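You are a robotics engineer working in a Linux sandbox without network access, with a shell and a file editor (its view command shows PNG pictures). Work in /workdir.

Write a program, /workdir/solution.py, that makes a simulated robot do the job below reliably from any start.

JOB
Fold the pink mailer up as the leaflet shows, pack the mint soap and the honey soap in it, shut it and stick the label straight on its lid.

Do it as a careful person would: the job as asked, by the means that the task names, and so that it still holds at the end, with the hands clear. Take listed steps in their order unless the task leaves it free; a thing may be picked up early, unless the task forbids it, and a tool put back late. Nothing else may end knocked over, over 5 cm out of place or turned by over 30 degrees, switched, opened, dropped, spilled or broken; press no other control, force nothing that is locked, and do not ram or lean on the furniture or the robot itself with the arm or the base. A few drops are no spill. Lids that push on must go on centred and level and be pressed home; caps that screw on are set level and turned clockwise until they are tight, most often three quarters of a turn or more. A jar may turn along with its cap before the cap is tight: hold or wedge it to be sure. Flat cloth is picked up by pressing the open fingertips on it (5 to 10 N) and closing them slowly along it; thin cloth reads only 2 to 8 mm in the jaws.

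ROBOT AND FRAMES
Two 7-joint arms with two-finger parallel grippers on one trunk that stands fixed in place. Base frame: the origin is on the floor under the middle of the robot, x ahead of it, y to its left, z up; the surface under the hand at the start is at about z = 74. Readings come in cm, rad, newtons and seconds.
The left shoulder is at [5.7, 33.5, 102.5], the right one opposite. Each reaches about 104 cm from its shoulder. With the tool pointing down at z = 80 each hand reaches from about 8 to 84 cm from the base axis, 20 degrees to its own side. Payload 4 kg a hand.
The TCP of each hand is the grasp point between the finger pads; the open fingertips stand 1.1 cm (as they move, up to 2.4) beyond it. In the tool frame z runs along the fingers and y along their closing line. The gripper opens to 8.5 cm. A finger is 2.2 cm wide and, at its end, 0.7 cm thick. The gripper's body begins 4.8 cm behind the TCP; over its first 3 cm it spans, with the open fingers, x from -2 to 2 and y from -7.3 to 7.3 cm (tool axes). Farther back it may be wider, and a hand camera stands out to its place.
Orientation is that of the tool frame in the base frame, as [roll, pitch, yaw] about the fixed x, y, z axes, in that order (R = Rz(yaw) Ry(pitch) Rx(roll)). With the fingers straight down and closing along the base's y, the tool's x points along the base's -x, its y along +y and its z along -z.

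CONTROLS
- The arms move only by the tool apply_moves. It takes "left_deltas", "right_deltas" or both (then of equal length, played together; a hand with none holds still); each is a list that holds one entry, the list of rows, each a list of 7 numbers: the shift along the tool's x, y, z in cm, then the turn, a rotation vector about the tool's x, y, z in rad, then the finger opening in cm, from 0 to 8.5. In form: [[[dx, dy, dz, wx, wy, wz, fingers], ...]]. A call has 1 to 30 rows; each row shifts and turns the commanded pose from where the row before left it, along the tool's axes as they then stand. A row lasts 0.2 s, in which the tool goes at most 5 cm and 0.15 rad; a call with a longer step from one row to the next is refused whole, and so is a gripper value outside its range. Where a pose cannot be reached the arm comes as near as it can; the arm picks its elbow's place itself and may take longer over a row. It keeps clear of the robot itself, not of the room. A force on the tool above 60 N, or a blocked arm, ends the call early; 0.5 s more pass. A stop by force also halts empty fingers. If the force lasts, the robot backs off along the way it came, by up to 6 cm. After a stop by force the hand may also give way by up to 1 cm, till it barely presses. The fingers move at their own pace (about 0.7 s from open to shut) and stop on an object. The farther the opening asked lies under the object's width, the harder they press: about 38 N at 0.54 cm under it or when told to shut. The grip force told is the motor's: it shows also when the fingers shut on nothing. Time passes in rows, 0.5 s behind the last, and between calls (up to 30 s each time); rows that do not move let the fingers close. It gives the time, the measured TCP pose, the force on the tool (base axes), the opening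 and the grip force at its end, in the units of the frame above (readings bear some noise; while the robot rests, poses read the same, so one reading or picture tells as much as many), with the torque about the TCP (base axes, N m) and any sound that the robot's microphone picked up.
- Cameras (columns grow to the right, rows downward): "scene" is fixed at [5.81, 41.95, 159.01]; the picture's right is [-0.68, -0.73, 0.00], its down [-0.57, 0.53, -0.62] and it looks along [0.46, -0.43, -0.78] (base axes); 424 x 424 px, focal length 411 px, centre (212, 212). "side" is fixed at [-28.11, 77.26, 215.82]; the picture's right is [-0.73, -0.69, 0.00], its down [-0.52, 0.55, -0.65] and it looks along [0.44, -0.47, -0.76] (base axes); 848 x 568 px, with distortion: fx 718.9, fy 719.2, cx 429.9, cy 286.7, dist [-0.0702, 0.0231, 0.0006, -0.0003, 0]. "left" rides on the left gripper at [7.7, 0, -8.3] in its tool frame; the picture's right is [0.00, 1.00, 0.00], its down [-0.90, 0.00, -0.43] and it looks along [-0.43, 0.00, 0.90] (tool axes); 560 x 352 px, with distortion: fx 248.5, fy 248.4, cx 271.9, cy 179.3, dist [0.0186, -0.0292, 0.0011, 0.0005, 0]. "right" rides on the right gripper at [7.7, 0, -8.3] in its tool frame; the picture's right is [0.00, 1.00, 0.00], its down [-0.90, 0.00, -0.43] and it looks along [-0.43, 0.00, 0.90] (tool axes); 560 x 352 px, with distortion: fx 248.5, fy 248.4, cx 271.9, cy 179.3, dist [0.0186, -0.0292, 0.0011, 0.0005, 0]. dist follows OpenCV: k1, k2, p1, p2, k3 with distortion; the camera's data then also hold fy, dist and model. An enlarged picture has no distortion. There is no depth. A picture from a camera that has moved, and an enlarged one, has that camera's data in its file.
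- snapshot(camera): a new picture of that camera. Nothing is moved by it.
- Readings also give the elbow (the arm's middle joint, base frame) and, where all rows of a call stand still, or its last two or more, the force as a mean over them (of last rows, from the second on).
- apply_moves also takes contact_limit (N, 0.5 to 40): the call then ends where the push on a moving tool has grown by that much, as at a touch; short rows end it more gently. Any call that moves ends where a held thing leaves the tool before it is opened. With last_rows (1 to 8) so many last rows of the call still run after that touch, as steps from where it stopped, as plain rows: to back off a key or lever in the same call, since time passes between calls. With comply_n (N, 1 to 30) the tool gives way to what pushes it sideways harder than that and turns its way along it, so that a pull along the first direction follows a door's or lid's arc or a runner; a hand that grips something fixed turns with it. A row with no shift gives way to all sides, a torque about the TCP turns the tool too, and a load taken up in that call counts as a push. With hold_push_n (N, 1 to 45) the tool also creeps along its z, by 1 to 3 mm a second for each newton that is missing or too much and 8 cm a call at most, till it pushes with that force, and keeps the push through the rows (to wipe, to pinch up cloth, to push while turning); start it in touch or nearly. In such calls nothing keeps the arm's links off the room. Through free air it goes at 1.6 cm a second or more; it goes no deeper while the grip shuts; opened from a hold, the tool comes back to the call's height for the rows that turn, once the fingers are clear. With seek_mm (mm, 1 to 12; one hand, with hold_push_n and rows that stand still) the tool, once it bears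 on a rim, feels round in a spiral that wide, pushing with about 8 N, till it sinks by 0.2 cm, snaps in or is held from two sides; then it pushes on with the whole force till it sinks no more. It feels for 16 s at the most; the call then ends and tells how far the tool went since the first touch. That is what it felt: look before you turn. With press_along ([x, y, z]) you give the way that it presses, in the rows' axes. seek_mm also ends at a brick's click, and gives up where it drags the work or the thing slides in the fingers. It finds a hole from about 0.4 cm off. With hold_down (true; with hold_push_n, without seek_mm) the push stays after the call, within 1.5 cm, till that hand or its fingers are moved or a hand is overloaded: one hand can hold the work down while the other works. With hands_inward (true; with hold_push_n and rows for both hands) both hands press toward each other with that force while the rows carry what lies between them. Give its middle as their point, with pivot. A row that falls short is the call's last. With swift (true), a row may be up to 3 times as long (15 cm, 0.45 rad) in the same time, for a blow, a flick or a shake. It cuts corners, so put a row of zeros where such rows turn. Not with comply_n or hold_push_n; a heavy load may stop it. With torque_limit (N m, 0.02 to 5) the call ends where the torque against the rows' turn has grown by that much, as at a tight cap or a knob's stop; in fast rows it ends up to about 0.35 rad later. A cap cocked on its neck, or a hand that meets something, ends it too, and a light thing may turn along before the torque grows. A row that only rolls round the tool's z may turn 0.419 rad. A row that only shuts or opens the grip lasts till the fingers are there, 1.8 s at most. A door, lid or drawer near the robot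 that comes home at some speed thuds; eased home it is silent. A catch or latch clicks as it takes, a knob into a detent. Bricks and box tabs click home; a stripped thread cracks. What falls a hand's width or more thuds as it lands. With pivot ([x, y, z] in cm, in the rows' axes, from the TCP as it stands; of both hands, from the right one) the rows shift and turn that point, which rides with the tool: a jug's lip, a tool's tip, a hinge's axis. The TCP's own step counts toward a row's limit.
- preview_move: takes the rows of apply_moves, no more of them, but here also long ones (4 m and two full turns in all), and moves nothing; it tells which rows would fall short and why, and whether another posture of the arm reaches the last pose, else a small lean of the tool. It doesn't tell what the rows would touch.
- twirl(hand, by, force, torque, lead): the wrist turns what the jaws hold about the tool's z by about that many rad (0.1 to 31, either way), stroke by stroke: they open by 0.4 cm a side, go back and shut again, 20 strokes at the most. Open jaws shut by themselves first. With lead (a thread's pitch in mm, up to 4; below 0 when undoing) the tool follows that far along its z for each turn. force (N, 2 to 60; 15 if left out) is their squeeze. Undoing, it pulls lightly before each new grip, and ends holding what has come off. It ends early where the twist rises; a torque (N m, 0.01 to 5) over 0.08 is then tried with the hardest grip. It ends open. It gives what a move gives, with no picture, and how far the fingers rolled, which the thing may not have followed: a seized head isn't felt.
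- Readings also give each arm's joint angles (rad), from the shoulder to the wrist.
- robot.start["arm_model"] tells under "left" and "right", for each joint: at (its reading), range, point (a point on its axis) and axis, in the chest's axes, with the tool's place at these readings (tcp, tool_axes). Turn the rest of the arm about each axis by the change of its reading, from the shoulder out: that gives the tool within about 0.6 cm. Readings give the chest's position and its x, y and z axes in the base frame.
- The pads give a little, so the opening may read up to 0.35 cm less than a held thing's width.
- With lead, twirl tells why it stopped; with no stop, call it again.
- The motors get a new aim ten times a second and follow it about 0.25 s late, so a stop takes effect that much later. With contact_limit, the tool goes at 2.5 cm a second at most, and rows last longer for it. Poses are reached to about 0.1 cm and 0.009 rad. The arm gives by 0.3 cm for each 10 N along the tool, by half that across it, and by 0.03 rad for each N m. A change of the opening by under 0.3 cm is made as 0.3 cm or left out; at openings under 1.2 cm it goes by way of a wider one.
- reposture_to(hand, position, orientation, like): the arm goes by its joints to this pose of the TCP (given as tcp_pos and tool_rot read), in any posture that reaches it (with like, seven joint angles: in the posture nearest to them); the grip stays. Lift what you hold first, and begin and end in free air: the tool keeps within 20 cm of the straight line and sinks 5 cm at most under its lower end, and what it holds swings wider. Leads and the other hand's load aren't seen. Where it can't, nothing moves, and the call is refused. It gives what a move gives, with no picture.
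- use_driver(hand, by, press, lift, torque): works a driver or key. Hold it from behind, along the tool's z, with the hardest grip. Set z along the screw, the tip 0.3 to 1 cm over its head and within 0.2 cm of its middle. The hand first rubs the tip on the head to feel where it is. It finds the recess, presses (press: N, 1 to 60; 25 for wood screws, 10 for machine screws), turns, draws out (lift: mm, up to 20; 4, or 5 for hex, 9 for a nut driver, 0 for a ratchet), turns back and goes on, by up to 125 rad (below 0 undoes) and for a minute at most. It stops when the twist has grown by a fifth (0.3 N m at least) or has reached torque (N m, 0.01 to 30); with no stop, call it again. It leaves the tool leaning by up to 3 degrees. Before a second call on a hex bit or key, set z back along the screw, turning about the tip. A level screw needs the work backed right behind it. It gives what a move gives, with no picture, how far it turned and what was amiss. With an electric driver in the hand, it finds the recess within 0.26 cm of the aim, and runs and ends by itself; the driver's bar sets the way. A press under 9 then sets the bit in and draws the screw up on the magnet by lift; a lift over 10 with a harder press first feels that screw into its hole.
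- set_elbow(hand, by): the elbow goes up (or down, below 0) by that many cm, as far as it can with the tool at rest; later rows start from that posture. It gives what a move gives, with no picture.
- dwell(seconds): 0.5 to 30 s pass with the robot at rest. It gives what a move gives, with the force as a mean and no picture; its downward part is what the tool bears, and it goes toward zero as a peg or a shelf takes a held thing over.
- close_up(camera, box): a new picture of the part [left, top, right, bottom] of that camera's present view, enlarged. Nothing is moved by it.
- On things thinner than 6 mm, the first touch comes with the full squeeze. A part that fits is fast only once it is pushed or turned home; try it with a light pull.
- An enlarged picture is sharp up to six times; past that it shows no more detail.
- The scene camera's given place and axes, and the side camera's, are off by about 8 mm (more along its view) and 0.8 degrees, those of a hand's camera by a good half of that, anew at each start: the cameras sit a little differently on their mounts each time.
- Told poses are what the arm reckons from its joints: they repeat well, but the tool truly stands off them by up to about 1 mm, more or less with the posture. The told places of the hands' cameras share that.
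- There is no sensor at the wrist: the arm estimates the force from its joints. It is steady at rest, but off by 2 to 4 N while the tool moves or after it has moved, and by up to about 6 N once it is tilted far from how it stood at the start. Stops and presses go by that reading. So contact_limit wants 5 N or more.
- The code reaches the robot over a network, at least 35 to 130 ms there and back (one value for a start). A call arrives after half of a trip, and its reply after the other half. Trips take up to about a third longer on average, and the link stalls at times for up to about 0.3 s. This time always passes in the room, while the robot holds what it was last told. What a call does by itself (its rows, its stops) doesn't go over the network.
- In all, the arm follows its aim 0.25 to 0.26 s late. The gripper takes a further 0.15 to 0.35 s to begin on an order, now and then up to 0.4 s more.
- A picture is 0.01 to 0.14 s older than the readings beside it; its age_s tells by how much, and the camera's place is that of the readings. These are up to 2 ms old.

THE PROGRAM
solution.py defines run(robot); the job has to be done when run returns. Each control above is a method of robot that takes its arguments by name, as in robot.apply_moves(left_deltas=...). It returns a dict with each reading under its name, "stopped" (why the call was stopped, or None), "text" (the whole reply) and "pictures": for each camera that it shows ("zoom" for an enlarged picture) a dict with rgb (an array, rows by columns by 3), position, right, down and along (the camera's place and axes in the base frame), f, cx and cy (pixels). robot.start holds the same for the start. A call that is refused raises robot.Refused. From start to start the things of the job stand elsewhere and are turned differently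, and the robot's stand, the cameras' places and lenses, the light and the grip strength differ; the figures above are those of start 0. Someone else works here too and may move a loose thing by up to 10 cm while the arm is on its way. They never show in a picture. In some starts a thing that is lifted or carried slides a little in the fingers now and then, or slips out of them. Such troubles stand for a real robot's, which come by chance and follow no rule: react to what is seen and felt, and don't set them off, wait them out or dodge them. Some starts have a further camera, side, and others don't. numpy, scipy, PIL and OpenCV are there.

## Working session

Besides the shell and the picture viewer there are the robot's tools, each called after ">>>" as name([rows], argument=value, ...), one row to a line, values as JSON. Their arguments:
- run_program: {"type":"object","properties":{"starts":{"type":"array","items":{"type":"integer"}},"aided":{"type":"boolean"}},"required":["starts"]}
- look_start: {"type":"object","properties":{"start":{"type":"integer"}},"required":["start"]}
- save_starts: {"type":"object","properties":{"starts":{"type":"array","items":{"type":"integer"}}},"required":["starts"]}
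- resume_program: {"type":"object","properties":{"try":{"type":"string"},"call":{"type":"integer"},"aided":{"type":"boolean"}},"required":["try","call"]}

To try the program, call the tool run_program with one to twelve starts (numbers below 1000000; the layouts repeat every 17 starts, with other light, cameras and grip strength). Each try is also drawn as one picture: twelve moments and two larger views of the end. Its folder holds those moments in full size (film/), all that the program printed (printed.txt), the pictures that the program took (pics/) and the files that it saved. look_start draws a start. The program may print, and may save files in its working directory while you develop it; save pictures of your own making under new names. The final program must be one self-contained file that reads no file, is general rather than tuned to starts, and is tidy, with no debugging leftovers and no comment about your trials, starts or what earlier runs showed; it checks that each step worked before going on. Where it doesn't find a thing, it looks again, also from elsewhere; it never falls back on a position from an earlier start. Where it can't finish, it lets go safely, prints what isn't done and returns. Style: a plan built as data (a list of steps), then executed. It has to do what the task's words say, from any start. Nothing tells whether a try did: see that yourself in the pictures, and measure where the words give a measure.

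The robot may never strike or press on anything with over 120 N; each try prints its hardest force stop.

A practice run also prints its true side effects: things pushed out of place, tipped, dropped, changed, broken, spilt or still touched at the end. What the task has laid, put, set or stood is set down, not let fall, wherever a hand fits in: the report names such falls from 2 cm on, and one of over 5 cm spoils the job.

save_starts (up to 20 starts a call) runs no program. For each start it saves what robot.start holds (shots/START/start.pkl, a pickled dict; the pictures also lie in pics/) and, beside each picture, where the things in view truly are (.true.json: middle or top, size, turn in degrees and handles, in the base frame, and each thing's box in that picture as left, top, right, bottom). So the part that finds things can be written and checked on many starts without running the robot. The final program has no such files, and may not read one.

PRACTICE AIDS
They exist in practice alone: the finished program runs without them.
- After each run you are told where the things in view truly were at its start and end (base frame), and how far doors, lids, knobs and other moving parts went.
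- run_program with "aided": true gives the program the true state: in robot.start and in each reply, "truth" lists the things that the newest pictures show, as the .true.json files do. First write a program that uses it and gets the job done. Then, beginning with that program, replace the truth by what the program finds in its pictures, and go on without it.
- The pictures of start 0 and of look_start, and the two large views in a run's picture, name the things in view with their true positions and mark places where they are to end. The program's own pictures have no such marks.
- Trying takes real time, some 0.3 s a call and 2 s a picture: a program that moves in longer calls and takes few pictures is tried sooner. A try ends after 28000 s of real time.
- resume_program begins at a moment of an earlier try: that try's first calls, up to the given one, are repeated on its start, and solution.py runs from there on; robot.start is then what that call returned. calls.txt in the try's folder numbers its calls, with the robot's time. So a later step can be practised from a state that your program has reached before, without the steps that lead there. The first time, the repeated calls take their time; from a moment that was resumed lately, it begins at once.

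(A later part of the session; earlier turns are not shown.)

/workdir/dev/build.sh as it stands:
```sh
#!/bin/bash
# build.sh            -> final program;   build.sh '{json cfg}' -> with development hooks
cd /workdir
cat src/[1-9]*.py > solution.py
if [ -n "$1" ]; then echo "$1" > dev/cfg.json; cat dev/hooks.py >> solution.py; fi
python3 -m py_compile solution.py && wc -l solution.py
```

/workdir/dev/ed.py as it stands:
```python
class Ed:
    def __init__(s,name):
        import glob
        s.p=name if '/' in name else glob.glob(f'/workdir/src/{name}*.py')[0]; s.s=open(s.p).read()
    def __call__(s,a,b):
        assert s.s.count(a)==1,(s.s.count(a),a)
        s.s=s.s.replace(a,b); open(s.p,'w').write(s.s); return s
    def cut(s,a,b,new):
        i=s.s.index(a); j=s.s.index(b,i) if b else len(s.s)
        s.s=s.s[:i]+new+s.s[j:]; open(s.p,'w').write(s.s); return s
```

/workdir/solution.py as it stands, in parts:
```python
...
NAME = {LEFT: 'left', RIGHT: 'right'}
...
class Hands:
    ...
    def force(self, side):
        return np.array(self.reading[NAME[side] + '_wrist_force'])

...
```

```bash
cd /workdir; cat src/2_sight.py
```

```text
# ---------------------------------------------------------------- pictures

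def ramp(value, low, high):
    return np.clip((value - low) / (high - low), 0, 1)


def colour_maps(rgb):
    """For each colour, how surely a pixel shows a thing of that colour and how surely it shows what lies round it.

    Colours are told by their hue, after the wooden table has set the white balance.
    """
    smooth = cv2.GaussianBlur(rgb.astype(np.float32), (0, 0), 0.7)
    log = np.log(smooth + 1)
    red, blue, light = log[..., 0] - log[..., 1], log[..., 2] - log[..., 1], log[..., 1]
    clipped = ramp(smooth[..., 0], 246, 252)
    washed_out = clipped.mean() > 0.25
    table = (red - blue > 0.45) & (light > 3.9)
    light = light - (np.median(light[table]) if table.mean() > 0.02 else 4.8)
    if table.mean() > 0.02 and not washed_out:
        red, blue = red - np.median(red[table]) + 0.29, blue - np.median(blue[table]) - 0.38
    hue, strength = np.degrees(np.arctan2(blue, red)), np.hypot(red, blue)
    lit = ramp(light, -1.3, -0.9)
    reddish = lit * np.maximum(ramp(red, 0.08, 0.16), clipped * washed_out)
    pink = reddish * ramp(blue, -0.28, -0.04)
    honey = lit * ramp(hue, -62, -68) * ramp(hue, -104, -96) * ramp(strength, 0.2, 0.35) * (not washed_out)
    mint = lit * ramp(hue, -100, -108) * ramp(hue, -165, -150) * ramp(strength, 0.1, 0.2)
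    wood = (reddish - pink) * (1 - honey)
    pale = (1 - wood - pink) * ramp(light, -0.4, -0.1)
    white = ramp(smooth.min(2), 245, 251) if washed_out else ramp(strength, 0.22, 0.1) * ramp(light, 0.0, 0.25)
    white = cv2.morphologyEx(white, cv2.MORPH_CLOSE, np.ones((5, 5)))
    dark = ramp(light, -0.3, -0.6) * (1 - reddish)
    ground = wood + pink
    plain = ground * (not washed_out)
    return {'pink': (pink, wood), 'wood': (wood, 1 - wood), 'mint': (mint, plain / 5), 'honey': (honey, plain / 5),
            'pale': (pale, plain), 'white': (white, 1 - white), 'dark': (dark, ground)}


def sample(image, pixels, blend=cv2.INTER_LINEAR):
    """The image's values at a two-dimensional array of pixel positions; zero outside."""
    return cv2.remap(image.astype(np.float32), pixels.astype(np.float32), None, blend)


class View:
    """One picture with its camera."""

    def __init__(self, camera, picture):
        self.camera = camera
        self.origin = np.array(picture['position'], float)
        self.axes = np.array([picture[axis] for axis in ('right', 'down', 'along')], float).T
        self.focal = np.array([picture['f'], picture.get('fy', picture['f'])])
        self.centre = np.array([picture['cx'], picture['cy']])
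        self.lens = picture.get('dist')
        self.size = picture['rgb'].shape[:2]
        self.maps = colour_maps(picture['rgb'])

    def project(self, points, mounts):
        """Pixel positions of points; mounts holds how far each camera sits off its told place and axes."""
        error = [mounts.get((self.camera, index), 0.0) for index in range(6)]
        local = ((points - self.origin) @ self.axes - error[:3]) @ turn(error[3:])
        flat = local[..., :2] / np.maximum(local[..., 2:], 1.0)
        if self.lens is not None:
            k1, k2, p1, p2, k3 = self.lens
            x, y = np.clip(flat[..., 0], -1.5, 1.5), np.clip(flat[..., 1], -1.5, 1.5)
            r = np.minimum(x * x + y * y, 2.2)
            skew = np.stack([2 * p1 * x * y + p2 * (r + 2 * x * x), 2 * p2 * x * y + p1 * (r + 2 * y * y)], -1)
            flat = flat * (1 + r * (k1 + r * (k2 + r * k3)))[..., None] + skew
        return np.clip(self.centre + self.focal * flat, -3000, 3000)

    def votes(self, colour):
        own, other = self.maps[colour]
        return own - other

    def draw(self, solids, mounts, scale=1):
        """The mask that convex solids cover, and for each solid the corners on its outline."""
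        mask = np.zeros((self.size[0] * scale, self.size[1] * scale), np.uint8)
        pixels = np.split(self.project(np.vstack(solids), mounts), np.cumsum([len(solid) for solid in solids])[:-1])
        rims = [cv2.convexHull(part.astype(np.float32), returnPoints=False)[:, 0] for part in pixels]
        for part, rim in zip(pixels, rims):
            cv2.fillConvexPoly(mask, np.round(((part[rim] + 0.5) * scale - 0.5) * 16).astype(np.int32), 1, shift=4)
        return mask, rims

    def outline(self, solids, mounts):
        """Points along the solids' common outline, as weights on their corners, and the outward direction at each."""
        mask, rims = self.draw(solids, mounts, 2)
        points = np.vstack(solids)
        pixels = self.project(points, mounts)
        weights, normals = [np.zeros((0, len(points)))], [np.zeros((0, 2))]
        for rim, first in zip(rims, np.cumsum([0] + [len(solid) for solid in solids])):
            for a, b in zip(rim + first, np.roll(rim, -1) + first):
                along = pixels[b] - pixels[a]
                count = min(int(np.linalg.norm(along) / 4), 50)
                if count:
                    rows = np.zeros((count, len(points)))
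                    rows[:, b] = (np.arange(count) + 0.5) / count
                    rows[:, a] = 1 - rows[:, b]
                    weights.append(rows)
                    normals.append(np.tile([along[1], -along[0]] / np.linalg.norm(along), (count, 1)))
        weights, normals = np.vstack(weights), np.vstack(normals)
        if not len(weights):
            return weights, normals
        beyond = self.project(weights @ points, mounts)[:, None] + normals[:, None] * np.array([[1.2], [2.5], [4.0]])
        free = sample(1 - mask, beyond * 2 + 0.5, cv2.INTER_NEAREST).min(1) > 0
        return weights[free], normals[free]

    def edges(self, colour, pixels, normals, reach):
        """How far along each normal the colour's edge lies, how clear it is, and whether the picture tells anything there."""
        steps = np.arange(-reach - 3, reach + 3.1, 0.5)
        own, other = (sample(image, pixels[:, None] + normals[:, None] * steps[:, None]) for image in self.maps[colour])
        windows = [np.lib.stride_tricks.sliding_window_view(values, 13, 1) for values in (own, other)]
        clear = windows[0][..., :5].mean(2) * windows[1][..., -5:].mean(2)
        best = (clear * (1 - 0.3 * np.abs(steps[6:-6]) / reach)).argmax(1)
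        rows = np.arange(len(pixels))
        known = (windows[0] + windows[1])[:, clear.shape[1] // 2].mean(1) > 0.7
        share = (0.5 + (windows[0] - windows[1])[rows, best] / 2).sum(1)
        return steps[best] - 0.25 + share / 2, clear[rows, best], known


# ---------------------------------------------------------------- finding things in pictures

PLACE = {'x': 3.0, 'y': 3.0, 'yaw': 10.0}


class Sight:
    """Fits the known shapes to pictures. It first learns from the flat blank how the hands' cameras are mounted."""

    def __init__(self):
        self.mounts = {}

    def search(self, views, parts, state, places, yaws):
        """The state, over the places and turns, in which the parts lie best on their colours."""
        solids = corners(parts, dict(state, x=0, y=0, yaw=0))
        mixes = np.random.default_rng(0)
        places = np.c_[places, np.zeros(len(places))]
        scores = np.zeros((len(yaws), len(places)))
        for colour in sorted({part.colour for part in parts.values()}):
            inside = np.vstack([mixes.dirichlet(np.full(len(solid), 0.15), max(4, 40 // len(parts))) @ solid
                                for solid, part in zip(solids, parts.values()) if part.colour == colour])
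            for view in views:
                votes = view.votes(colour)
                for row, yaw in zip(scores, yaws):
                    row += sample(votes, view.project(places[:, None] + inside @ turn(UP * yaw).T, self.mounts)).sum(1)
        guesses = [dict(state, x=x, y=y, yaw=yaw) for (x, y, _), yaw in zip(places[scores.argmax(1)], yaws)]
        return max(guesses, key=lambda guess: self.cover(views, parts, guess))

    def cover(self, views, parts, state):
        """How many pixels of their own colours the parts cover, less those of the surroundings."""
        solids, total = corners(parts, state), 0.0
        for colour in {part.colour for part in parts.values()}:
            own = [solid for solid, part in zip(solids, parts.values()) if part.colour == colour]
            total += sum(view.votes(colour)[view.draw(own, self.mounts)[0] > 0].sum() for view in views)
        return total

    def fills(self, views, parts, colour, state):
        """Whether, in some view, most of what the parts cover has their colour."""
        votes = [view.votes(colour)[view.draw(corners(parts, state), self.mounts)[0] > 0] for view in views]
        return any(len(inside) > 100 and inside.mean() > 0.4 for inside in votes)

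    def scan(self, views, parts, state, key, values):
        """The state with the one of the values that suits the pictures best; of equal ones, that nearest to the present."""
        return max(({**state, key: value} for value in values),
                   key=lambda guess: self.cover(views, parts, guess) - 0.5 * abs(guess[key] - state.get(key, 0)))

    def fit(self, views, parts, colour, state, spreads, reaches=(12, 8, 5, 3, 3)):
        """Move the outline onto the colour's edges. Spreads names the free values and how far each may be off.

        Near views count less, as they magnify the shapes' own errors.
        Returns the new state and the share of the outline that lies on an edge.
        """
        state = {**self.mounts, **state}
        keys = list(spreads)
        spread = np.array([spreads[key] for key in keys], float)
        start = np.array([state.get(key, 0.0) for key in keys])
        values, agreement = start.copy(), 0.0
        distances = np.array([np.linalg.norm(view.origin - Frame.of(state).origin) for view in views])
        worths = np.minimum(distances / min(distances.max(), 30), 1) ** 2
        for reach in reaches:
            state.update(zip(keys, values))
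            nudged = [{**state, key: state[key] + 0.01} for key in keys]
            solids = corners(parts, state)
            points, moved = np.vstack(solids), [np.vstack(corners(parts, other)) for other in nudged]
            normal_matrix, pull = np.diag(spread ** -2), (start - values) * spread ** -2
            hits = told = 0
            for view, worth in zip(views, worths):
                weights, normals = view.outline(solids, state)
                if not len(weights):
                    continue
                pixels = view.project(weights @ points, state)
                gaps, clear, known = view.edges(colour, pixels, normals, reach)
                halo = (view.camera, colour)
                gaps -= state.get(halo, 0.0)
                slopes = np.array([((view.project(weights @ there, other) - pixels) * normals).sum(1) / 0.01 + (key == halo)
                                   for key, there, other in zip(keys, moved, nudged)])
                trust = worth * ramp(clear, 0.2, 0.5) / (1 + (gaps / (0.3 * reach)) ** 2)
                normal_matrix += (slopes * trust) @ slopes.T
                pull += (slopes * trust) @ gaps
                hits += worth * (known & (clear > 0.3) & (np.abs(gaps) < 2)).sum()
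                told += worth * known.sum()
            values = values + np.linalg.solve(normal_matrix, pull)
            agreement = hits / max(told, 20)
        state.update(zip(keys, values))
        return {key: value for key, value in state.items() if key in spreads or key not in self.mounts}, agreement

    def settle(self, views, parts, colour, state, turns=(0,)):
        """The best fit of a small thing's place, begun from each of the turns."""
        fits = [self.fit(views, parts, colour, dict(state, yaw=state['yaw'] + by), PLACE, (10, 7, 5, 3, 3)) for by in turns]
        return max(fits, key=lambda fit: fit[1])

    def calibrate(self, views, state):
        """Fit the flat blank and the cameras' mounts together."""
        spreads = {(view.camera, index): 0.5 for view in views for index in (*range(6), 'pink')}
        spreads.update(PLACE)
        state, agreement = self.fit(views, MAILER, 'pink', state, spreads, (14, 10, 8, 5, 3, 3, 2))
        self.mounts = {key: state.pop(key) for key in list(state) if isinstance(key, tuple)}
        return state, agreement


class Table:
    """A map of the table top: where it is, and where its bare wood was seen."""

    CELL = 0.5

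    def __init__(self, views, mounts):
        self.cells = np.stack(np.meshgrid(np.arange(10, 95, self.CELL), np.arange(-70, 70, self.CELL), indexing='ij'), -1)
        points = np.dstack([self.cells, np.full(self.cells.shape[:2], TABLE)])
        wood = np.max([sample(view.maps['wood'][0], view.project(points, mounts)) for view in views], 0) > 0.6
        count, patches, sizes, _ = cv2.connectedComponentsWithStats(cv2.morphologyEx(wood.astype(np.uint8), cv2.MORPH_OPEN, np.ones((3, 3))))
        if count < 2:
            raise Trouble('the table is not in view')
        self.bare = (patches == 1 + sizes[1:, cv2.CC_STAT_AREA].argmax()).astype(np.uint8)
        self.top = cv2.fillConvexPoly(np.zeros_like(self.bare), cv2.convexHull(cv2.findNonZero(self.bare)), 1)
        self.near_edge = np.median([column[used > 0][0, 0] for column, used in zip(self.cells.swapaxes(0, 1), self.top.T) if used.any()])

    def shadow(self, solids):
        """The cells under the solids."""
        mask = np.zeros_like(self.bare)
        for solid in solids:
            cv2.fillConvexPoly(mask, cv2.convexHull(np.round((solid[:, 1::-1] - self.cells[0, 0, ::-1]) / self.CELL).astype(np.int32)), 1)
        return mask

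    def distance(self, mask):
        """How far each cell lies from the mask."""
        return cv2.distanceTransform((mask == 0).astype(np.uint8), cv2.DIST_L2, 5) * self.CELL

    def places(self, spacing, near=None, within=15):
        """Places on the table, all over it or round the place of a state."""
        every = round(spacing / self.CELL)
        places = self.cells[::every, ::every][self.top[::every, ::every] > 0]
        return places if near is None else places[np.hypot(*(places - [near['x'], near['y']]).T) < within]
```

```bash
cd /workdir && cat src/5_label.py; cat dev/sum.sh
```

```text
# ---------------------------------------------------------------- the label

def label_place(job):
    """Where the leaflet shows the label: straight, and right of the lid's middle."""
    return Frame(*Frame.of(job.box).points([0, -2.2, BOX_HEIGHT]), job.box['yaw'])


def label_grip(frame, side, slant, x=-2.55, z=0.3, opening=2.2):
    """The hand lies nearly level and comes at a slant to a corner of the label's free end."""
    return frame.pose(side, x, 1.3, z, -90 - slant, -78 * cos(slant), 78 * sin(slant), opening)


def label_landing(frame, side, slant, height, twist=0.0):
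    """The pose that holds the label's end at a height, sloping down to where its far edge is to lie.

    The twist makes up for a label that sits turned in the fingers.
    """
    q = label_grip(frame, side, slant, LABEL_LENGTH / 2 - math.sqrt(5.9 ** 2 - min(height, 3.8) ** 2), height, 0.0)
    return swung(swung(q, q[:3], UP * twist), q[:3], frame.axes[:, 1] * 28)


def choose_label_hand(job):
    """The hand and the slant with which both the stand and the lid are most easily reached."""
    def ease(choice):
        grip = label_grip(Frame.of(job.label), *choice)
        poses = (grip, raised(offset(grip, z=6), 22), label_landing(label_place(job), *choice, 2.1))
        return min(8, *map(job.hands.arms[choice[0]].ease, poses)) - 0.1 * abs(choice[1] - 64)
    return max(((side, slant) for side in BOTH for slant in range(52, 77, 4)), key=ease)


def watch_label(job, side):
    job.rise_to(side, job.lookout(side, job.label, 14 if side == RIGHT else 26, 50))
    return job.views([side])


def see_label(job):
    """Look for the label's stand near where it was, then all over the table, with either hand."""
    for side in (RIGHT, LEFT):
        views = watch_label(job, side)
        label = job.find_label(views, job.label) or job.find_label(views)
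        if label:
            job.label = label
            return label
    raise Trouble('the label is not on its stand')


def take_label(job):
    hands, label = job.hands, see_label(job)
    side, job.slant = choose_label_hand(job)
    grip = label_grip(Frame.of(label), side, job.slant)
    job.rise_to(-side, job.lookout(-side, label, 14 if side == LEFT else 26, 50))
    job.rise_to(side, raised(offset(grip, z=6), 22))
    hands.move(side, offset(grip, z=6))
    job.confirm(job.views([-side]), 'label', LABEL, 'white', label)
    hands.move(side, grip, step=1)
    hands.grip(side, 1.3, settle=0)
    hands.grip(side, 0)
    job.label_hand = side
    hands.lift(side, 6, step=1)
    hands.move(side, raised(hands.aim[side], 19), step=2)
    hands.reposture(side, label_landing(label_place(job), side, job.slant, 13))


def label_is_taken(job):
    if job.label_hand and job.find_label(watch_label(job, -job.label_hand), job.label):
        job.label_hand = None
    return bool(job.label_hand)


def return_label(job):
    """Lay a label that is still in the hand back on its stand."""
    side, job.label_hand = job.label_hand, None
    grip = label_grip(Frame.of(job.label), side, job.slant, opening=0.0)
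    job.hands.move(side, [raised(job.hands.aim[side], 15), raised(grip, 15), grip], step=2, most_turn=5)
    job.release(side, 2.2, 6)


def see_held_label(job, side):
    """How far the held label's landed far edge lies off its place, along X and Y, and its turn; None if that is unclear."""
    views = job.views([side])
    job.box = job.confirm(views, 'mailer', MAILER, 'pink', job.box)
    place, spreads = label_place(job), {**PLACE, 'roll': 10.0, 'slope': 4.0, 'bend': 4.0}
    guesses = [dict(Frame(*place.points([LABEL_LENGTH / 2 + x, y, 0]), place.yaw + yaw).state(), slope=15.0, bend=8.0)
               for x in (-1, 0, 1) for y in (-1, 0, 1) for yaw in (-12, 0, 12)]
    edge, agreement = max((job.sight.fit(views, HELD_LABEL, 'white', guess, spreads) for guess in guesses), key=lambda fit: fit[1])
    x, y, _ = place.local(Frame.of(edge).origin)
    return (x - LABEL_LENGTH / 2, y, wrap(edge['yaw'] - place.yaw)) if agreement > 0.73 else None


def lay_label(job):
    """Land the label's far edge, set it right by sight, pin it with the other hand and let the rest down."""
    hands, side = job.hands, job.label_hand
    if not side:
        return
    job.rise_to(-side, job.lookout(-side))
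    job.measure(job.views([-side]))
    aim, twist = label_place(job), 0.0

    def landing(*heights):
        return [label_landing(aim, side, job.slant, height, twist) for height in heights]

    def pin():
        return label_place(job).pose(-side, 2.6, 0.4, 0, -180, 0, 10)

    hands.move(side, landing(8, 4.8), step=2, most_turn=5)
    hands.move(-side, [raised(shifted(pin(), job.along(2, 0, 0)), 24), shifted(pin(), job.along(2, 0, 11))])
    for tries_left in (3, 2, 1, 0):
        hands.move(side, landing(3.8, 3.3, 2.8, 2.1), step=0.5, settle=1)
        x, y, yaw = see_held_label(job, -side) or (0, 0, 0)
        if not tries_left or (math.hypot(x, y) < 0.25 and abs(yaw) < 1.2):
            break
        hands.move(side, landing(2.8, 3.3, 3.8, 4.8), step=0.7)
        twist -= yaw
        aim.origin -= job.along(x - 1.3 * side * sin(yaw), y - 5.9 * sin(yaw), 0)
        hands.move(side, landing(4.8), step=1, most_turn=3)
    job.press(-side, pin(), 0.4)
    hands.grip(side, 1.3)
    job.label_hand = None
    hands.move(side, offset(hands.aim[side], z=5), step=0.7)
    hands.move(side, raised(offset(hands.aim[side], z=4), 23))
    hands.lift(-side, 3)


def label_is_laid(job):
    if job.label_hand:
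        return False
    job.look()
    views, place = job.views(), label_place(job).state()
    guess = job.sight.search(views, LABEL, place, job.table.places(0.5, place, 3), [place['yaw']])
    job.label, agreement = job.sight.settle(views, LABEL, 'white', guess, (0, -15, 15))
    return agreement > 0.5


def label_is_straight(job):
    return label_is_laid(job) and apart(job.label, label_place(job).state()) < 1.5 and abs(wrap(job.label['yaw'] - job.box['yaw'])) < 5


def press_label(job):
    """Dab the label down all over, from its far edge to its near one; this also presses the lid home."""
    frame = Frame.of(job.label)
    side = job.handier(lambda side: [frame.pose(side, 2.5, 0, 18, -180)])
    dabs = [frame.pose(side, x, 0, 0, -180, 0, 0, opening) for opening in (0.0, 3.6) for x in (2.5, 0.8, -0.8, -2.5)]
    job.approach(side, shifted(dabs[0], UP * 1.5), glance=True)
    for dab in dabs:
        if job.hands.aim[side][6] != dab[6]:
            job.hands.grip(side, dab[6], settle=3)
        job.hands.move(side, [shifted(dab, UP * height) for height in (1.5, 0.3, -0.5, -0.5, -0.5, -0.5, 1.5)], step=0.7)
#!/bin/bash
# sum.sh RUNPREFIX : summary of hooked runs
for d in /workdir/runs/$1*; do echo "== $(basename $d): peaks $(grep 'peak' $d/log.txt | awk '{printf "%s ", $2}')"
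echo "   min glance $(grep glance@ $d/log.txt | awk '{print $3}' | sort -n | head -2 | tr '\n' ' ') max d $(grep glance@ $d/log.txt | awk '{print $5}' | sort -n | tail -2| tr '\n' ' ') min look $(grep look@ $d/log.txt | sed 's/.* ag //' | awk '{print $1}' | sort -n | head -2| tr '\n' ' ') straighten $(grep -c straighten $d/log.txt)"
grep '^  packed\|^  edge\|^  hand' $d/log.txt | cut -c1-120; grep '^  label' $d/log.txt | tail -1; done
```

```bash
cd /workdir && dev/build.sh '{}'
```

```text
1658 solution.py
```

>>> run_program(starts=[102,103,104,105,106,107], aided=true)

```text
start 102: the program ran to its end; ended at 831 s after 446 calls; force stops 0; side effects: none; picture: runs/063_start102/film.png
truly, at the start (base frame, cm): pink mailer middle [53.2, 4.1, 74.1], turned -165.0 degrees; mint soap middle [38.8, 17.8, 75.0], turned 150.0 degrees; pink mailer inside top [53.3, 3.7, 74.2], turned -165.0 degrees; honey soap middle [52.9, 35.5, 75.0], turned -131.0 degrees; label middle [60.1, -35.9, 81.5], turned -107.0 degrees; pink mailer right lid wing middle [47.0, -13.4, 74.1], turned to 0.0 degrees (shut 90.0, open 0.0); pink mailer tuck flap middle [58.8, -17.7, 74.1], turned to -0.0 degrees (shut 90.0, open 0.0); pink mailer lid middle [57.0, -10.7, 74.1], turned to -0.0 degrees (shut 90.0, open 0.0); pink mailer right back ear middle [44.4, -5.9, 74.1], turned to 0.0 degrees (shut 90.0, open 0.0); pink mailer back wall middle [55.1, -3.3, 74.1], turned to -0.0 degrees (shut 90.0, open 0.0); pink mailer left lid wing middle [67.0, -8.2, 74.1], turned to 0.0 degrees (shut 90.0, open 0.0); pink mailer front wall middle [51.2, 11.5, 74.1], turned to 0.0 degrees (shut 90.0, open 0.0); label stand middle [63.4, -36.9, 77.7], turned -107.0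 degrees; pink mailer right outer wall middle [41.6, 1.1, 74.1], turned to -0.0 degrees (shut 90.0, open 0.0); pink mailer left front ear middle [61.9, 14.2, 74.1], turned to -0.0 degrees (shut 90.0, open 0.0); pink mailer right wall top middle [38.7, 0.4, 74.1], turned to -0.0 degrees (shut 90.0, open 0.0)
truly, at the end (base frame, cm): pink mailer middle [48.2, -1.0, 74.1], turned -91.0 degrees; mint soap middle [48.5, 3.5, 75.2], turned -3.0 degrees; pink mailer inside top [48.6, -1.0, 74.2], turned -91.0 degrees; honey soap middle [48.3, -3.0, 75.2], turned 179.0 degrees; label middle [47.9, -3.2, 79.6], turned -93.0 degrees; pink mailer left wall top middle [48.3, 7.9, 79.7], turned to 88.7 degrees (shut 90.0, open 0.0); pink mailer right wall top middle [48.0, -9.9, 79.7], turned to 88.8 degrees (shut 90.0, open 0.0); pink mailer left outer wall middle [48.3, 8.1, 76.9], turned to 89.5 degrees (shut 90.0, open 0.0); pink mailer left lid wing middle [48.3, 7.3, 77.4], turned to 89.0 degrees (shut 90.0, open 0.0); pink mailer right outer wall middle [48.0, -10.1, 76.9], turned to 89.5 degrees (shut 90.0, open 0.0); pink mailer right lid wing middle [48.0, -9.3, 77.4], turned to 89.0 degrees (shut 90.0, open 0.0); pink mailer left back ear middle [51.1, 7.8, 76.7], turned to 89.4 degrees (shut 90.0, open 0.0); pink mailer right back ear middle [50.8, -9.9, 76.7], turned to 89.4 degrees (shut 90.0, open 0.0); pink mailer left inner wall middle [48.3, 7.6, 77.0], turned to 90.6 degrees (shut 90.0, open 0.0); pink mailer right inner wall middle [48.0, -9.6, 77.0], turned to 90.5 degrees (shut 90.0, open 0.0); pink mailer left front ear middle [45.5, 7.9, 76.7], turned to 89.4 degrees (shut 90.0, open 0.0)
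truly, parts that move: pink mailer right lid wing turns from 90 (shut) to 0 (open) degrees: 0 at the start, 0 to 166.5 on the way, 89 at the end; pink mailer tuck flap turns from 90 (shut) to 0 (open) degrees: -0 at the start, -0 to 112.9 on the way, 88 at the end; pink mailer lid turns from 90 (shut) to 0 (open) degrees: -0 at the start, -2.5 to 91.5 on the way, 91.5 at the end; pink mailer right back ear turns from 90 (shut) to 0 (open) degrees: 0 at the start, -26.2 to 156.4 on the way, 89.4 at the end; pink mailer back wall turns from 90 (shut) to 0 (open) degrees: -0 at the start, -0 to 151.3 on the way, 91 at the end; pink mailer left lid wing turns from 90 (shut) to 0 (open) degrees: 0 at the start, -0.6 to 172 on the way, 89 at the end; pink mailer front wall turns from 90 (shut) to 0 (open) degrees: 0 at the start, 0 to 140.5 on the way, 89.4 at the end; pink mailer right outer wall turns from 90 (shut) to 0 (open) degrees: -0 at the start, -0 to 90.2 on the way, 89.5 at the end
DONE call 446 t830

start 103: the program ran to its end; ended at 837 s after 445 calls; force stops 0; side effects: none; picture: runs/063_start103/film.png
truly, at the start (base frame, cm): pink mailer middle [44.2, 3.5, 74.1], turned -73.0 degrees; mint soap middle [58.9, 30.0, 75.0], turned 132.0 degrees; pink mailer inside top [44.6, 3.6, 74.2], turned -73.0 degrees; honey soap middle [47.2, 33.5, 75.0], turned 43.0 degrees; label middle [59.0, -25.9, 81.5], turned -76.0 degrees; pink mailer right inner wall middle [49.5, -13.6, 74.1], turned to -0.0 degrees (shut 90.0, open 0.0); pink mailer right wall top middle [48.6, -10.7, 74.1], turned to -0.0 degrees (shut 90.0, open 0.0); pink mailer right outer wall middle [47.7, -7.9, 74.1], turned to -0.0 degrees (shut 90.0, open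 0.0); pink mailer right back ear middle [54.6, -4.7, 74.1], turned to 0.0 degrees (shut 90.0, open 0.0); label stand middle [62.4, -25.1, 77.7], turned -76.0 degrees; pink mailer right front ear middle [40.3, -9.2, 74.1], turned to -0.0 degrees (shut 90.0, open 0.0); pink mailer right lid wing middle [62.0, -1.8, 74.1], turned to 0.0 degrees (shut 90.0, open 0.0); pink mailer back wall middle [51.6, 5.8, 74.1], turned to -0.0 degrees (shut 90.0, open 0.0); pink mailer left back ear middle [48.1, 16.2, 74.1], turned to 0.0 degrees (shut 90.0, open 0.0); pink mailer left inner wall middle [38.9, 20.6, 74.1], turned to -0.0 degrees (shut 90.0, open 0.0); pink mailer left lid wing middle [55.8, 17.9, 74.1], turned to 0.0 degrees (shut 90.0, open 0.0)
truly, at the end (base frame, cm): pink mailer middle [48.8, 11.3, 74.1], turned -88.0 degrees; mint soap middle [49.1, 15.9, 75.2], turned -179.0 degrees; pink mailer inside top [49.2, 11.3, 74.2], turned -88.0 degrees; honey soap middle [49.2, 9.3, 75.2], turned 2.0 degrees; label middle [48.7, 9.1, 79.6], turned -88.0 degrees; pink mailer right wall top middle [49.1, 2.4, 79.7], turned to 88.8 degrees (shut 90.0, open 0.0); pink mailer left wall top middle [48.5, 20.2, 79.7], turned to 88.7 degrees (shut 90.0, open 0.0); pink mailer right outer wall middle [49.1, 2.2, 76.9], turned to 89.5 degrees (shut 90.0, open 0.0); pink mailer right lid wing middle [49.1, 3.0, 77.4], turned to 88.9 degrees (shut 90.0, open 0.0); pink mailer left outer wall middle [48.5, 20.4, 76.9], turned to 89.5 degrees (shut 90.0, open 0.0); pink mailer left lid wing middle [48.6, 19.6, 77.4], turned to 89.0 degrees (shut 90.0, open 0.0); pink mailer left back ear middle [51.2, 20.3, 76.7], turned to 89.4 degrees (shut 90.0, open 0.0); pink mailer right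 inner wall middle [49.1, 2.7, 77.0], turned to 90.4 degrees (shut 90.0, open 0.0); pink mailer right back ear middle [51.9, 2.5, 76.7], turned to 89.4 degrees (shut 90.0, open 0.0); pink mailer left inner wall middle [48.5, 19.9, 77.0], turned to 90.6 degrees (shut 90.0, open 0.0); label stand middle [62.4, -25.1, 77.7], turned -76.0 degrees
truly, parts that move: pink mailer right inner wall turns from 90 (shut) to 0 (open) degrees: -0 at the start, -0 to 106.2 on the way, 90.4 at the end; pink mailer right wall top turns from 90 (shut) to 0 (open) degrees: -0 at the start, -0 to 100.7 on the way, 88.8 at the end; pink mailer right outer wall turns from 90 (shut) to 0 (open) degrees: -0 at the start, -0 to 89.7 on the way, 89.5 at the end; pink mailer right back ear turns from 90 (shut) to 0 (open) degrees: 0 at the start, -22.6 to 153.9 on the way, 89.4 at the end; pink mailer right front ear turns from 90 (shut) to 0 (open) degrees: -0 at the start, -7.7 to 162.1 on the way, 89.4 at the end; pink mailer right lid wing turns from 90 (shut) to 0 (open) degrees: 0 at the start, 0 to 164.1 on the way, 88.9 at the end; pink mailer back wall turns from 90 (shut) to 0 (open) degrees: -0 at the start, -0 to 150.1 on the way, 91 at the end; pink mailer left back ear turns from 90 (shut) to 0 (open) degrees: 0 at the start, -22.6 to 156.5 on the way, 89.4 at the end
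DONE call 445 t837

start 104: the program ran to its end; ended at 817 s after 431 calls; force stops 0; side effects: none; picture: runs/063_start104/film.png
truly, at the start (base frame, cm): pink mailer middle [32.6, 4.7, 74.1], turned -57.0 degrees; mint soap middle [35.2, 35.6, 75.0], turned -26.0 degrees; pink mailer inside top [32.9, 4.9, 74.2], turned -57.0 degrees; honey soap middle [50.1, 23.0, 75.2], turned 16.0 degrees; label middle [40.1, -30.9, 81.5], turned -98.0 degrees; pink mailer right wall top middle [40.8, -7.8, 74.1], turned to -0.0 degrees (shut 90.0, open 0.0); pink mailer right back ear middle [44.9, -0.3, 74.1], turned to -0.0 degrees (shut 90.0, open 0.0); pink mailer right inner wall middle [42.4, -10.3, 74.1], turned to -0.0 degrees (shut 90.0, open 0.0); pink mailer right outer wall middle [39.1, -5.2, 74.1], turned to -0.0 degrees (shut 90.0, open 0.0); pink mailer right lid wing middle [51.1, 4.5, 74.1], turned to -0.0 degrees (shut 90.0, open 0.0); pink mailer right front ear middle [32.3, -8.6, 74.1], turned to -0.0 degrees (shut 90.0, open 0.0); pink mailer left lid wing middle [39.9, 21.8, 74.1], turned to 0.0 degrees (shut 90.0, open 0.0); pink mailer back wall middle [39.1, 8.9, 74.1], turned to 0.0 degrees (shut 90.0, open 0.0); pink mailer tuck flap middle [51.5, 17.1, 74.1], turned to -0.0 degrees (shut 90.0, open 0.0); pink mailer lid middle [45.4, 13.1, 74.1], turned to 0.0 degrees (shut 90.0, open 0.0); pink mailer front wall middle [26.2, 0.5, 74.1], turned to -0.0 degrees (shut 90.0, open 0.0)
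truly, at the end (base frame, cm): pink mailer middle [48.7, 4.6, 74.1], turned -88.0 degrees; mint soap middle [48.9, 9.2, 75.2], turned 179.0 degrees; pink mailer inside top [49.1, 4.7, 74.2], turned -88.0 degrees; honey soap middle [49.1, 2.6, 75.2], turned 2.0 degrees; label middle [48.6, 2.4, 79.6], turned -89.0 degrees; pink mailer right wall top middle [49.0, -4.2, 79.7], turned to 87.9 degrees (shut 90.0, open 0.0); pink mailer left wall top middle [48.4, 13.5, 79.7], turned to 88.4 degrees (shut 90.0, open 0.0); label stand middle [43.6, -31.3, 77.7], turned -98.0 degrees; pink mailer right outer wall middle [49.0, -4.5, 76.9], turned to 89.5 degrees (shut 90.0, open 0.0); pink mailer right lid wing middle [48.9, -3.6, 77.4], turned to 89.0 degrees (shut 90.0, open 0.0); pink mailer left outer wall middle [48.4, 13.7, 76.9], turned to 89.5 degrees (shut 90.0, open 0.0); pink mailer left lid wing middle [48.4, 12.9, 77.4], turned to 89.0 degrees (shut 90.0, open 0.0); pink mailer left back ear middle [51.1, 13.6, 76.7], turned to 89.4 degrees (shut 90.0, open 0.0); pink mailer right inner wall middle [48.9, -3.9, 77.0], turned to 91.4 degrees (shut 90.0, open 0.0); pink mailer right back ear middle [51.7, -4.1, 76.7], turned to 89.4 degrees (shut 90.0, open 0.0); pink mailer left inner wall middle [48.4, 13.2, 77.0], turned to 90.8 degrees (shut 90.0, open 0.0)
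truly, parts that move: pink mailer right wall top turns from 90 (shut) to 0 (open) degrees: -0 at the start, -0 to 101.6 on the way, 87.9 at the end; pink mailer right back ear turns from 90 (shut) to 0 (open) degrees: -0 at the start, -23.4 to 154.4 on the way, 89.4 at the end; pink mailer right inner wall turns from 90 (shut) to 0 (open) degrees: -0 at the start, -0 to 105.5 on the way, 91.4 at the end; pink mailer right outer wall turns from 90 (shut) to 0 (open) degrees: -0 at the start, -0 to 89.7 on the way, 89.5 at the end; pink mailer right lid wing turns from 90 (shut) to 0 (open) degrees: -0 at the start, -0 to 165 on the way, 89 at the end; pink mailer right front ear turns from 90 (shut) to 0 (open) degrees: -0 at the start, -8.3 to 159.2 on the way, 89.4 at the end; pink mailer left lid wing turns from 90 (shut) to 0 (open) degrees: 0 at the start, -0.3 to 172 on the way, 89 at the end; pink mailer back wall turns from 90 (shut) to 0 (open) degrees: 0 at the start, 0 to 150.4 on the way, 91 at the end
DONE call 431 t816

start 105: the program ran to its end; ended at 845 s after 447 calls; force stops 0; side effects: none; picture: runs/063_start105/film.png
truly, at the start (base frame, cm): pink mailer middle [35.6, 8.3, 74.1], turned -41.0 degrees; mint soap middle [30.8, 36.6, 75.0], turned 166.0 degrees; pink mailer inside top [35.8, 8.6, 74.2], turned -41.0 degrees; honey soap middle [41.8, 44.0, 75.0], turned -176.0 degrees; label middle [30.9, -18.1, 81.5], turned -124.0 degrees; pink mailer right front ear middle [38.9, -4.6, 74.1], turned to -0.0 degrees (shut 90.0, open 0.0); pink mailer right outer wall middle [44.5, 0.5, 74.1], turned to -0.0 degrees (shut 90.0, open 0.0); pink mailer front wall middle [30.5, 2.5, 74.1], turned to 0.0 degrees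 (shut 90.0, open 0.0); pink mailer right wall top middle [46.8, -1.5, 74.1], turned to -0.0 degrees (shut 90.0, open 0.0); pink mailer right back ear middle [48.8, 6.8, 74.1], turned to 0.0 degrees (shut 90.0, open 0.0); pink mailer right inner wall middle [49.0, -3.5, 74.1], turned to -0.0 degrees (shut 90.0, open 0.0); pink mailer back wall middle [40.6, 14.1, 74.1], turned to -0.0 degrees (shut 90.0, open 0.0); pink mailer left front ear middle [22.3, 9.8, 74.1], turned to -0.0 degrees (shut 90.0, open 0.0); pink mailer left outer wall middle [26.6, 16.1, 74.1], turned to -0.0 degrees (shut 90.0, open 0.0); label stand middle [33.8, -20.1, 77.7], turned -124.0 degrees; pink mailer right lid wing middle [53.4, 13.1, 74.1], turned to 0.0 degrees (shut 90.0, open 0.0)
truly, at the end (base frame, cm): pink mailer middle [48.9, 16.3, 74.1], turned -88.0 degrees; mint soap middle [49.2, 20.8, 75.2], turned 0.0 degrees; pink mailer inside top [49.3, 16.3, 74.2], turned -88.0 degrees; honey soap middle [49.4, 14.1, 75.2], turned 2.0 degrees; label middle [48.7, 14.1, 79.6], turned -89.0 degrees; mailer leaflet middle [71.4, -4.7, 87.3], turned -100.0 degrees; pink mailer left wall top middle [48.6, 25.1, 79.7], turned to 88.3 degrees (shut 90.0, open 0.0); pink mailer right wall top middle [49.1, 7.4, 79.7], turned to 88.9 degrees (shut 90.0, open 0.0); pink mailer left outer wall middle [48.6, 25.4, 76.9], turned to 89.5 degrees (shut 90.0, open 0.0); pink mailer left lid wing middle [48.6, 24.6, 77.4], turned to 89.0 degrees (shut 90.0, open 0.0); pink mailer left back ear middle [51.3, 25.2, 76.7], turned to 89.4 degrees (shut 90.0, open 0.0); pink mailer right outer wall middle [49.1, 7.2, 76.9], turned to 89.5 degrees (shut 90.0, open 0.0); pink mailer right lid wing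 middle [49.1, 8.0, 77.4], turned to 89.0 degrees (shut 90.0, open 0.0); pink mailer left inner wall middle [48.6, 24.9, 77.0], turned to 91.0 degrees (shut 90.0, open 0.0); pink mailer right back ear middle [51.9, 7.5, 76.7], turned to 89.4 degrees (shut 90.0, open 0.0); pink mailer right inner wall middle [49.1, 7.7, 77.0], turned to 90.4 degrees (shut 90.0, open 0.0)
truly, parts that move: pink mailer right front ear turns from 90 (shut) to 0 (open) degrees: -0 at the start, -5.8 to 161 on the way, 89.4 at the end; pink mailer right outer wall turns from 90 (shut) to 0 (open) degrees: -0 at the start, -0 to 89.8 on the way, 89.5 at the end; pink mailer front wall turns from 90 (shut) to 0 (open) degrees: 0 at the start, 0 to 140.5 on the way, 89.4 at the end; pink mailer right wall top turns from 90 (shut) to 0 (open) degrees: -0 at the start, -0 to 100.9 on the way, 88.9 at the end; pink mailer right back ear turns from 90 (shut) to 0 (open) degrees: 0 at the start, -21.4 to 154.8 on the way, 89.4 at the end; pink mailer right inner wall turns from 90 (shut) to 0 (open) degrees: -0 at the start, -0 to 106.8 on the way, 90.4 at the end; pink mailer back wall turns from 90 (shut) to 0 (open) degrees: -0 at the start, -0 to 149.7 on the way, 91 at the end; pink mailer left front ear turns from 90 (shut) to 0 (open) degrees: -0 at the start, -5.8 to 160.6 on the way, 89.4 at the end
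DONE call 447 t845

start 106: the program ran to its end; ended at 914 s after 480 calls; force stops 0; side effects: none; picture: runs/063_start106/film.png
truly, at the start (base frame, cm): pink mailer middle [53.1, 21.2, 74.1], turned 106.0 degrees; mint soap middle [39.8, 39.0, 75.0], turned -98.0 degrees; pink mailer inside top [52.7, 21.1, 74.2], turned 106.0 degrees; honey soap middle [66.7, 44.3, 75.0], turned -5.0 degrees; label middle [42.0, -29.4, 81.5], turned -68.0 degrees; pink mailer left lid wing middle [41.3, 7.0, 74.1], turned to 0.0 degrees (shut 90.0, open 0.0); pink mailer left back ear middle [49.0, 8.5, 74.1], turned to 0.0 degrees (shut 90.0, open 0.0); pink mailer tuck flap middle [31.5, 14.8, 74.1], turned to -0.0 degrees (shut 90.0, open 0.0); pink mailer lid middle [38.4, 16.9, 74.1], turned to -0.0 degrees (shut 90.0, open 0.0); pink mailer back wall middle [45.7, 19.0, 74.1], turned to -0.0 degrees (shut 90.0, open 0.0); pink mailer left wall top middle [57.3, 6.9, 74.1], turned to -0.0 degrees (shut 90.0, open 0.0); pink mailer left inner wall middle [58.1, 4.0, 74.1], turned to -0.0 degrees (shut 90.0, open 0.0); pink mailer left outer wall middle [56.5, 9.8, 74.1], turned to -0.0 degrees (shut 90.0, open 0.0); pink mailer right inner wall middle [48.1, 38.4, 74.1], turned to -0.0 degrees (shut 90.0, open 0.0); pink mailer right lid wing middle [35.4, 26.8, 74.1], turned to 0.0 degrees (shut 90.0, open 0.0); pink mailer right wall top middle [48.9, 35.5, 74.1], turned to -0.0 degrees (shut 90.0, open 0.0)
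truly, at the end (base frame, cm): pink mailer middle [48.7, 7.8, 74.1], turned -89.0 degrees; mint soap middle [49.1, 12.5, 75.2], turned 176.0 degrees; pink mailer inside top [49.1, 7.8, 74.2], turned -89.0 degrees; honey soap middle [49.1, 5.9, 75.2], turned 1.0 degrees; label middle [48.6, 5.6, 79.6], turned -90.0 degrees; pink mailer right wall top middle [48.8, -1.1, 79.7], turned to 88.8 degrees (shut 90.0, open 0.0); pink mailer left wall top middle [48.6, 16.7, 79.7], turned to 89.2 degrees (shut 90.0, open 0.0); label stand middle [45.3, -28.1, 77.7], turned -68.0 degrees; pink mailer right outer wall middle [48.8, -1.3, 76.9], turned to 89.5 degrees (shut 90.0, open 0.0); pink mailer right lid wing middle [48.8, -0.5, 77.4], turned to 89.0 degrees (shut 90.0, open 0.0); pink mailer left outer wall middle [48.6, 16.9, 76.9], turned to 89.5 degrees (shut 90.0, open 0.0); pink mailer left lid wing middle [48.6, 16.1, 77.4], turned to 88.9 degrees (shut 90.0, open 0.0); pink mailer right back ear middle [51.5, -1.0, 76.7], turned to 89.4 degrees (shut 90.0, open 0.0); pink mailer left back ear middle [51.3, 16.7, 76.7], turned to 89.4 degrees (shut 90.0, open 0.0); pink mailer right inner wall middle [48.8, -0.8, 77.0], turned to 90.4 degrees (shut 90.0, open 0.0); pink mailer left inner wall middle [48.6, 16.4, 77.0], turned to 90.1 degrees (shut 90.0, open 0.0)
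truly, parts that move: pink mailer left lid wing turns from 90 (shut) to 0 (open) degrees: 0 at the start, -0.5 to 163.5 on the way, 88.9 at the end; pink mailer left back ear turns from 90 (shut) to 0 (open) degrees: 0 at the start, -23.2 to 157 on the way, 89.4 at the end; pink mailer tuck flap turns from 90 (shut) to 0 (open) degrees: -0 at the start, -0 to 114.1 on the way, 88 at the end; pink mailer lid turns from 90 (shut) to 0 (open) degrees: -0 at the start, -2.4 to 91.5 on the way, 91.5 at the end; pink mailer back wall turns from 90 (shut) to 0 (open) degrees: -0 at the start, -0.1 to 150.3 on the way, 91 at the end; pink mailer left wall top turns from 90 (shut) to 0 (open) degrees: -0 at the start, -0 to 102.8 on the way, 89.2 at the end; pink mailer left inner wall turns from 90 (shut) to 0 (open) degrees: -0 at the start, -0 to 105.8 on the way, 90.1 at the end; pink mailer left outer wall turns from 90 (shut) to 0 (open) degrees: -0 at the start, -0.1 to 90.3 on the way, 89.5 at the end
DONE call 480 t913

start 107: the program ran to its end; ended at 847 s after 443 calls; force stops 0; side effects: none; picture: runs/063_start107/film.png
truly, at the start (base frame, cm): pink mailer middle [55.7, 4.8, 74.1], turned -91.0 degrees; mint soap middle [61.2, 30.6, 75.0], turned -138.0 degrees; pink mailer inside top [56.1, 4.8, 74.2], turned -91.0 degrees; honey soap middle [51.7, 29.9, 75.0], turned 7.0 degrees; label middle [53.1, -28.4, 81.5], turned -60.0 degrees; pink mailer left inner wall middle [56.0, 22.7, 74.1], turned to -0.0 degrees (shut 90.0, open 0.0); pink mailer left wall top middle [55.9, 19.7, 74.1], turned to -0.0 degrees (shut 90.0, open 0.0); pink mailer left outer wall middle [55.9, 16.7, 74.1], turned to -0.0 degrees (shut 90.0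, open 0.0); pink mailer right front ear middle [48.0, -6.0, 74.1], turned to -0.0 degrees (shut 90.0, open 0.0); pink mailer left front ear middle [48.3, 15.9, 74.1], turned to -0.0 degrees (shut 90.0, open 0.0); pink mailer right inner wall middle [55.4, -13.1, 74.1], turned to -0.0 degrees (shut 90.0, open 0.0); pink mailer right wall top middle [55.4, -10.1, 74.1], turned to -0.0 degrees (shut 90.0, open 0.0); pink mailer right outer wall middle [55.5, -7.1, 74.1], turned to -0.0 degrees (shut 90.0, open 0.0); pink mailer left back ear middle [63.4, 15.7, 74.1], turned to 0.0 degrees (shut 90.0, open 0.0); label stand middle [56.1, -26.6, 77.7], turned -60.0 degrees; pink mailer front wall middle [48.0, 4.9, 74.1], turned to 0.0 degrees (shut 90.0, open 0.0)
truly, at the end (base frame, cm): pink mailer middle [49.6, 9.1, 74.1], turned -89.0 degrees; mint soap middle [49.8, 13.6, 75.2], turned 178.0 degrees; pink mailer inside top [50.0, 9.1, 74.2], turned -89.0 degrees; honey soap middle [50.0, 7.0, 75.2], turned 1.0 degrees; label middle [49.4, 6.9, 79.6], turned -89.0 degrees; pink mailer left wall top middle [49.5, 18.0, 79.7], turned to 88.9 degrees (shut 90.0, open 0.0); pink mailer right wall top middle [49.7, 0.3, 79.7], turned to 89.2 degrees (shut 90.0, open 0.0); label stand middle [56.1, -26.6, 77.7], turned -60.0 degrees; pink mailer left outer wall middle [49.5, 18.2, 76.9], turned to 89.5 degrees (shut 90.0, open 0.0); pink mailer left lid wing middle [49.5, 17.4, 77.4], turned to 89.0 degrees (shut 90.0, open 0.0); pink mailer right outer wall middle [49.7, 0.0, 76.9], turned to 89.5 degrees (shut 90.0, open 0.0); pink mailer right lid wing middle [49.7, 0.9, 77.4], turned to 88.9 degrees (shut 90.0, open 0.0); pink mailer left back ear middle [52.3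, 18.0, 76.7], turned to 89.4 degrees (shut 90.0, open 0.0); pink mailer left inner wall middle [49.5, 17.7, 77.0], turned to 90.4 degrees (shut 90.0, open 0.0); pink mailer right back ear middle [52.5, 0.3, 76.7], turned to 89.4 degrees (shut 90.0, open 0.0); pink mailer right inner wall middle [49.7, 0.6, 77.0], turned to 90.1 degrees (shut 90.0, open 0.0)
truly, parts that move: pink mailer left inner wall turns from 90 (shut) to 0 (open) degrees: -0 at the start, -0 to 106 on the way, 90.4 at the end; pink mailer left wall top turns from 90 (shut) to 0 (open) degrees: -0 at the start, -0 to 103 on the way, 88.9 at the end; pink mailer left outer wall turns from 90 (shut) to 0 (open) degrees: -0 at the start, -0.1 to 90.4 on the way, 89.5 at the end; pink mailer right front ear turns from 90 (shut) to 0 (open) degrees: -0 at the start, -2.8 to 161.9 on the way, 89.4 at the end; pink mailer left front ear turns from 90 (shut) to 0 (open) degrees: -0 at the start, -2.8 to 159.7 on the way, 89.4 at the end; pink mailer right inner wall turns from 90 (shut) to 0 (open) degrees: -0 at the start, -0 to 105.3 on the way, 90.1 at the end; pink mailer right wall top turns from 90 (shut) to 0 (open) degrees: -0 at the start, -0 to 102.9 on the way, 89.2 at the end; pink mailer right outer wall turns from 90 (shut) to 0 (open) degrees: -0 at the start, -0 to 90.3 on the way, 89.5 at the end
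DONE call 443 t846
```

```bash
cd /workdir; dev/sum.sh 063 | grep -v -e packed -e edge -e hand; grep -h squeeze_wall runs/063*/log.txt | wc -l; python3 -m pyflakes solution.py 2>/dev/null | head; dev/build.sh; python3 - <<'EOF'
import ast,re
s=open('/workdir/solution.py').read()
t=ast.parse(s)
names=set()
for n in ast.walk(t):
    if isinstance(n,(ast.FunctionDef,ast.ClassDef)): names.add(n.name)
    if isinstance(n,ast.Name) and isinstance(n.ctx,ast.Store): names.add(n.id)
    if isinstance(n,ast.Attribute) and isinstance(n.ctx,ast.Store): names.add(n.attr)
print([n for n in names if len(re.findall(r'\b'+n+r'\b',s))<2])
print(max(map(len,s.split('\n'))))
EOF
```

```text
== 063_start102: peaks 0 2 0 14 32 22 3 3 4 6 6 2 3 5 5 5 6 6 8 2 
   min glance 0.69 0.81  max d 0.21 0.24  min look 0.91 0.93  straighten 3
  label [-0.1 -2.2  5.7] yaw -1.7 ag 1.00 true label [-0.3 -2.2  5.6] yaw -2.0 tilt 3
== 063_start103: peaks 0 4 4 16 38 26 4 5 5 7 7 4 4 6 7 7 10 9 10 4 
   min glance 0.73 0.77  max d 0.24 0.27  min look 0.88 0.93  straighten 3
  label [-0.2 -2.2  5.7] yaw -0.6 ag 1.00 true label [-0.2 -2.2  5.6] yaw 0.0 tilt 3
== 063_start104: peaks 0 0 2 18 39 29 5 4 5 9 8 3 3 6 5 6 8 5 9 3 
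   min glance 0.68 0.80  max d 0.30 0.51  min look 0.89 0.91  straighten 3
  label [-0.2 -2.3  5.7] yaw -0.6 ag 1.00 true label [-0.2 -2.2  5.6] yaw -1.0 tilt 3
== 063_start105: peaks 0 3 0 19 42 29 3 3 3 6 7 4 3 4 4 5 7 4 8 4 
   min glance 0.69 0.70  max d 0.19 0.34  min look 0.88 0.89  straighten 3
  label [-0.1 -2.2  5.7] yaw -0.8 ag 1.00 true label [-0.3 -2.2  5.6] yaw -1.0 tilt 3
== 063_start106: peaks 0 2 0 14 31 22 2 3 3 5 6 3 3 4 3 3 6 4 7 2 
   min glance 0.80 0.86  max d 0.17 0.32  min look 0.91 0.95  straighten 3
  label [-0.1 -2.2  5.7] yaw -0.5 ag 1.00 true label [-0.1 -2.2  5.6] yaw -1.0 tilt 3
== 063_start107: peaks 0 4 4 13 32 21 4 5 4 6 6 3 3 4 4 5 8 3 10 4 
   min glance 0.68 0.75  max d 0.29 0.31  min look 0.90 0.94  straighten 3
  label [-0.2 -2.3  5.7] yaw 0.6 ag 0.97 true label [-0.2 -2.2  5.6] yaw 0.0 tilt 2
12
1508 solution.py
['force', 'run']
147
```

```bash
cd /workdir && python3 - <<'EOF'
import sys; sys.path.insert(0,'dev')
from ed import Ed
Ed('3')('''    def force(self, side):
        return np.array(self.reading[NAME[side] + '_wrist_force'])

''','')
EOF
dev/build.sh && grep -n -i -e "open(" -e pickle -e truth -e "CFG" solution.py; cp solution.py dev/clean_064.py; md5sum solution.py
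```

```text
1505 solution.py
3693289d93216b75961df11b9dd484b3  solution.py
```

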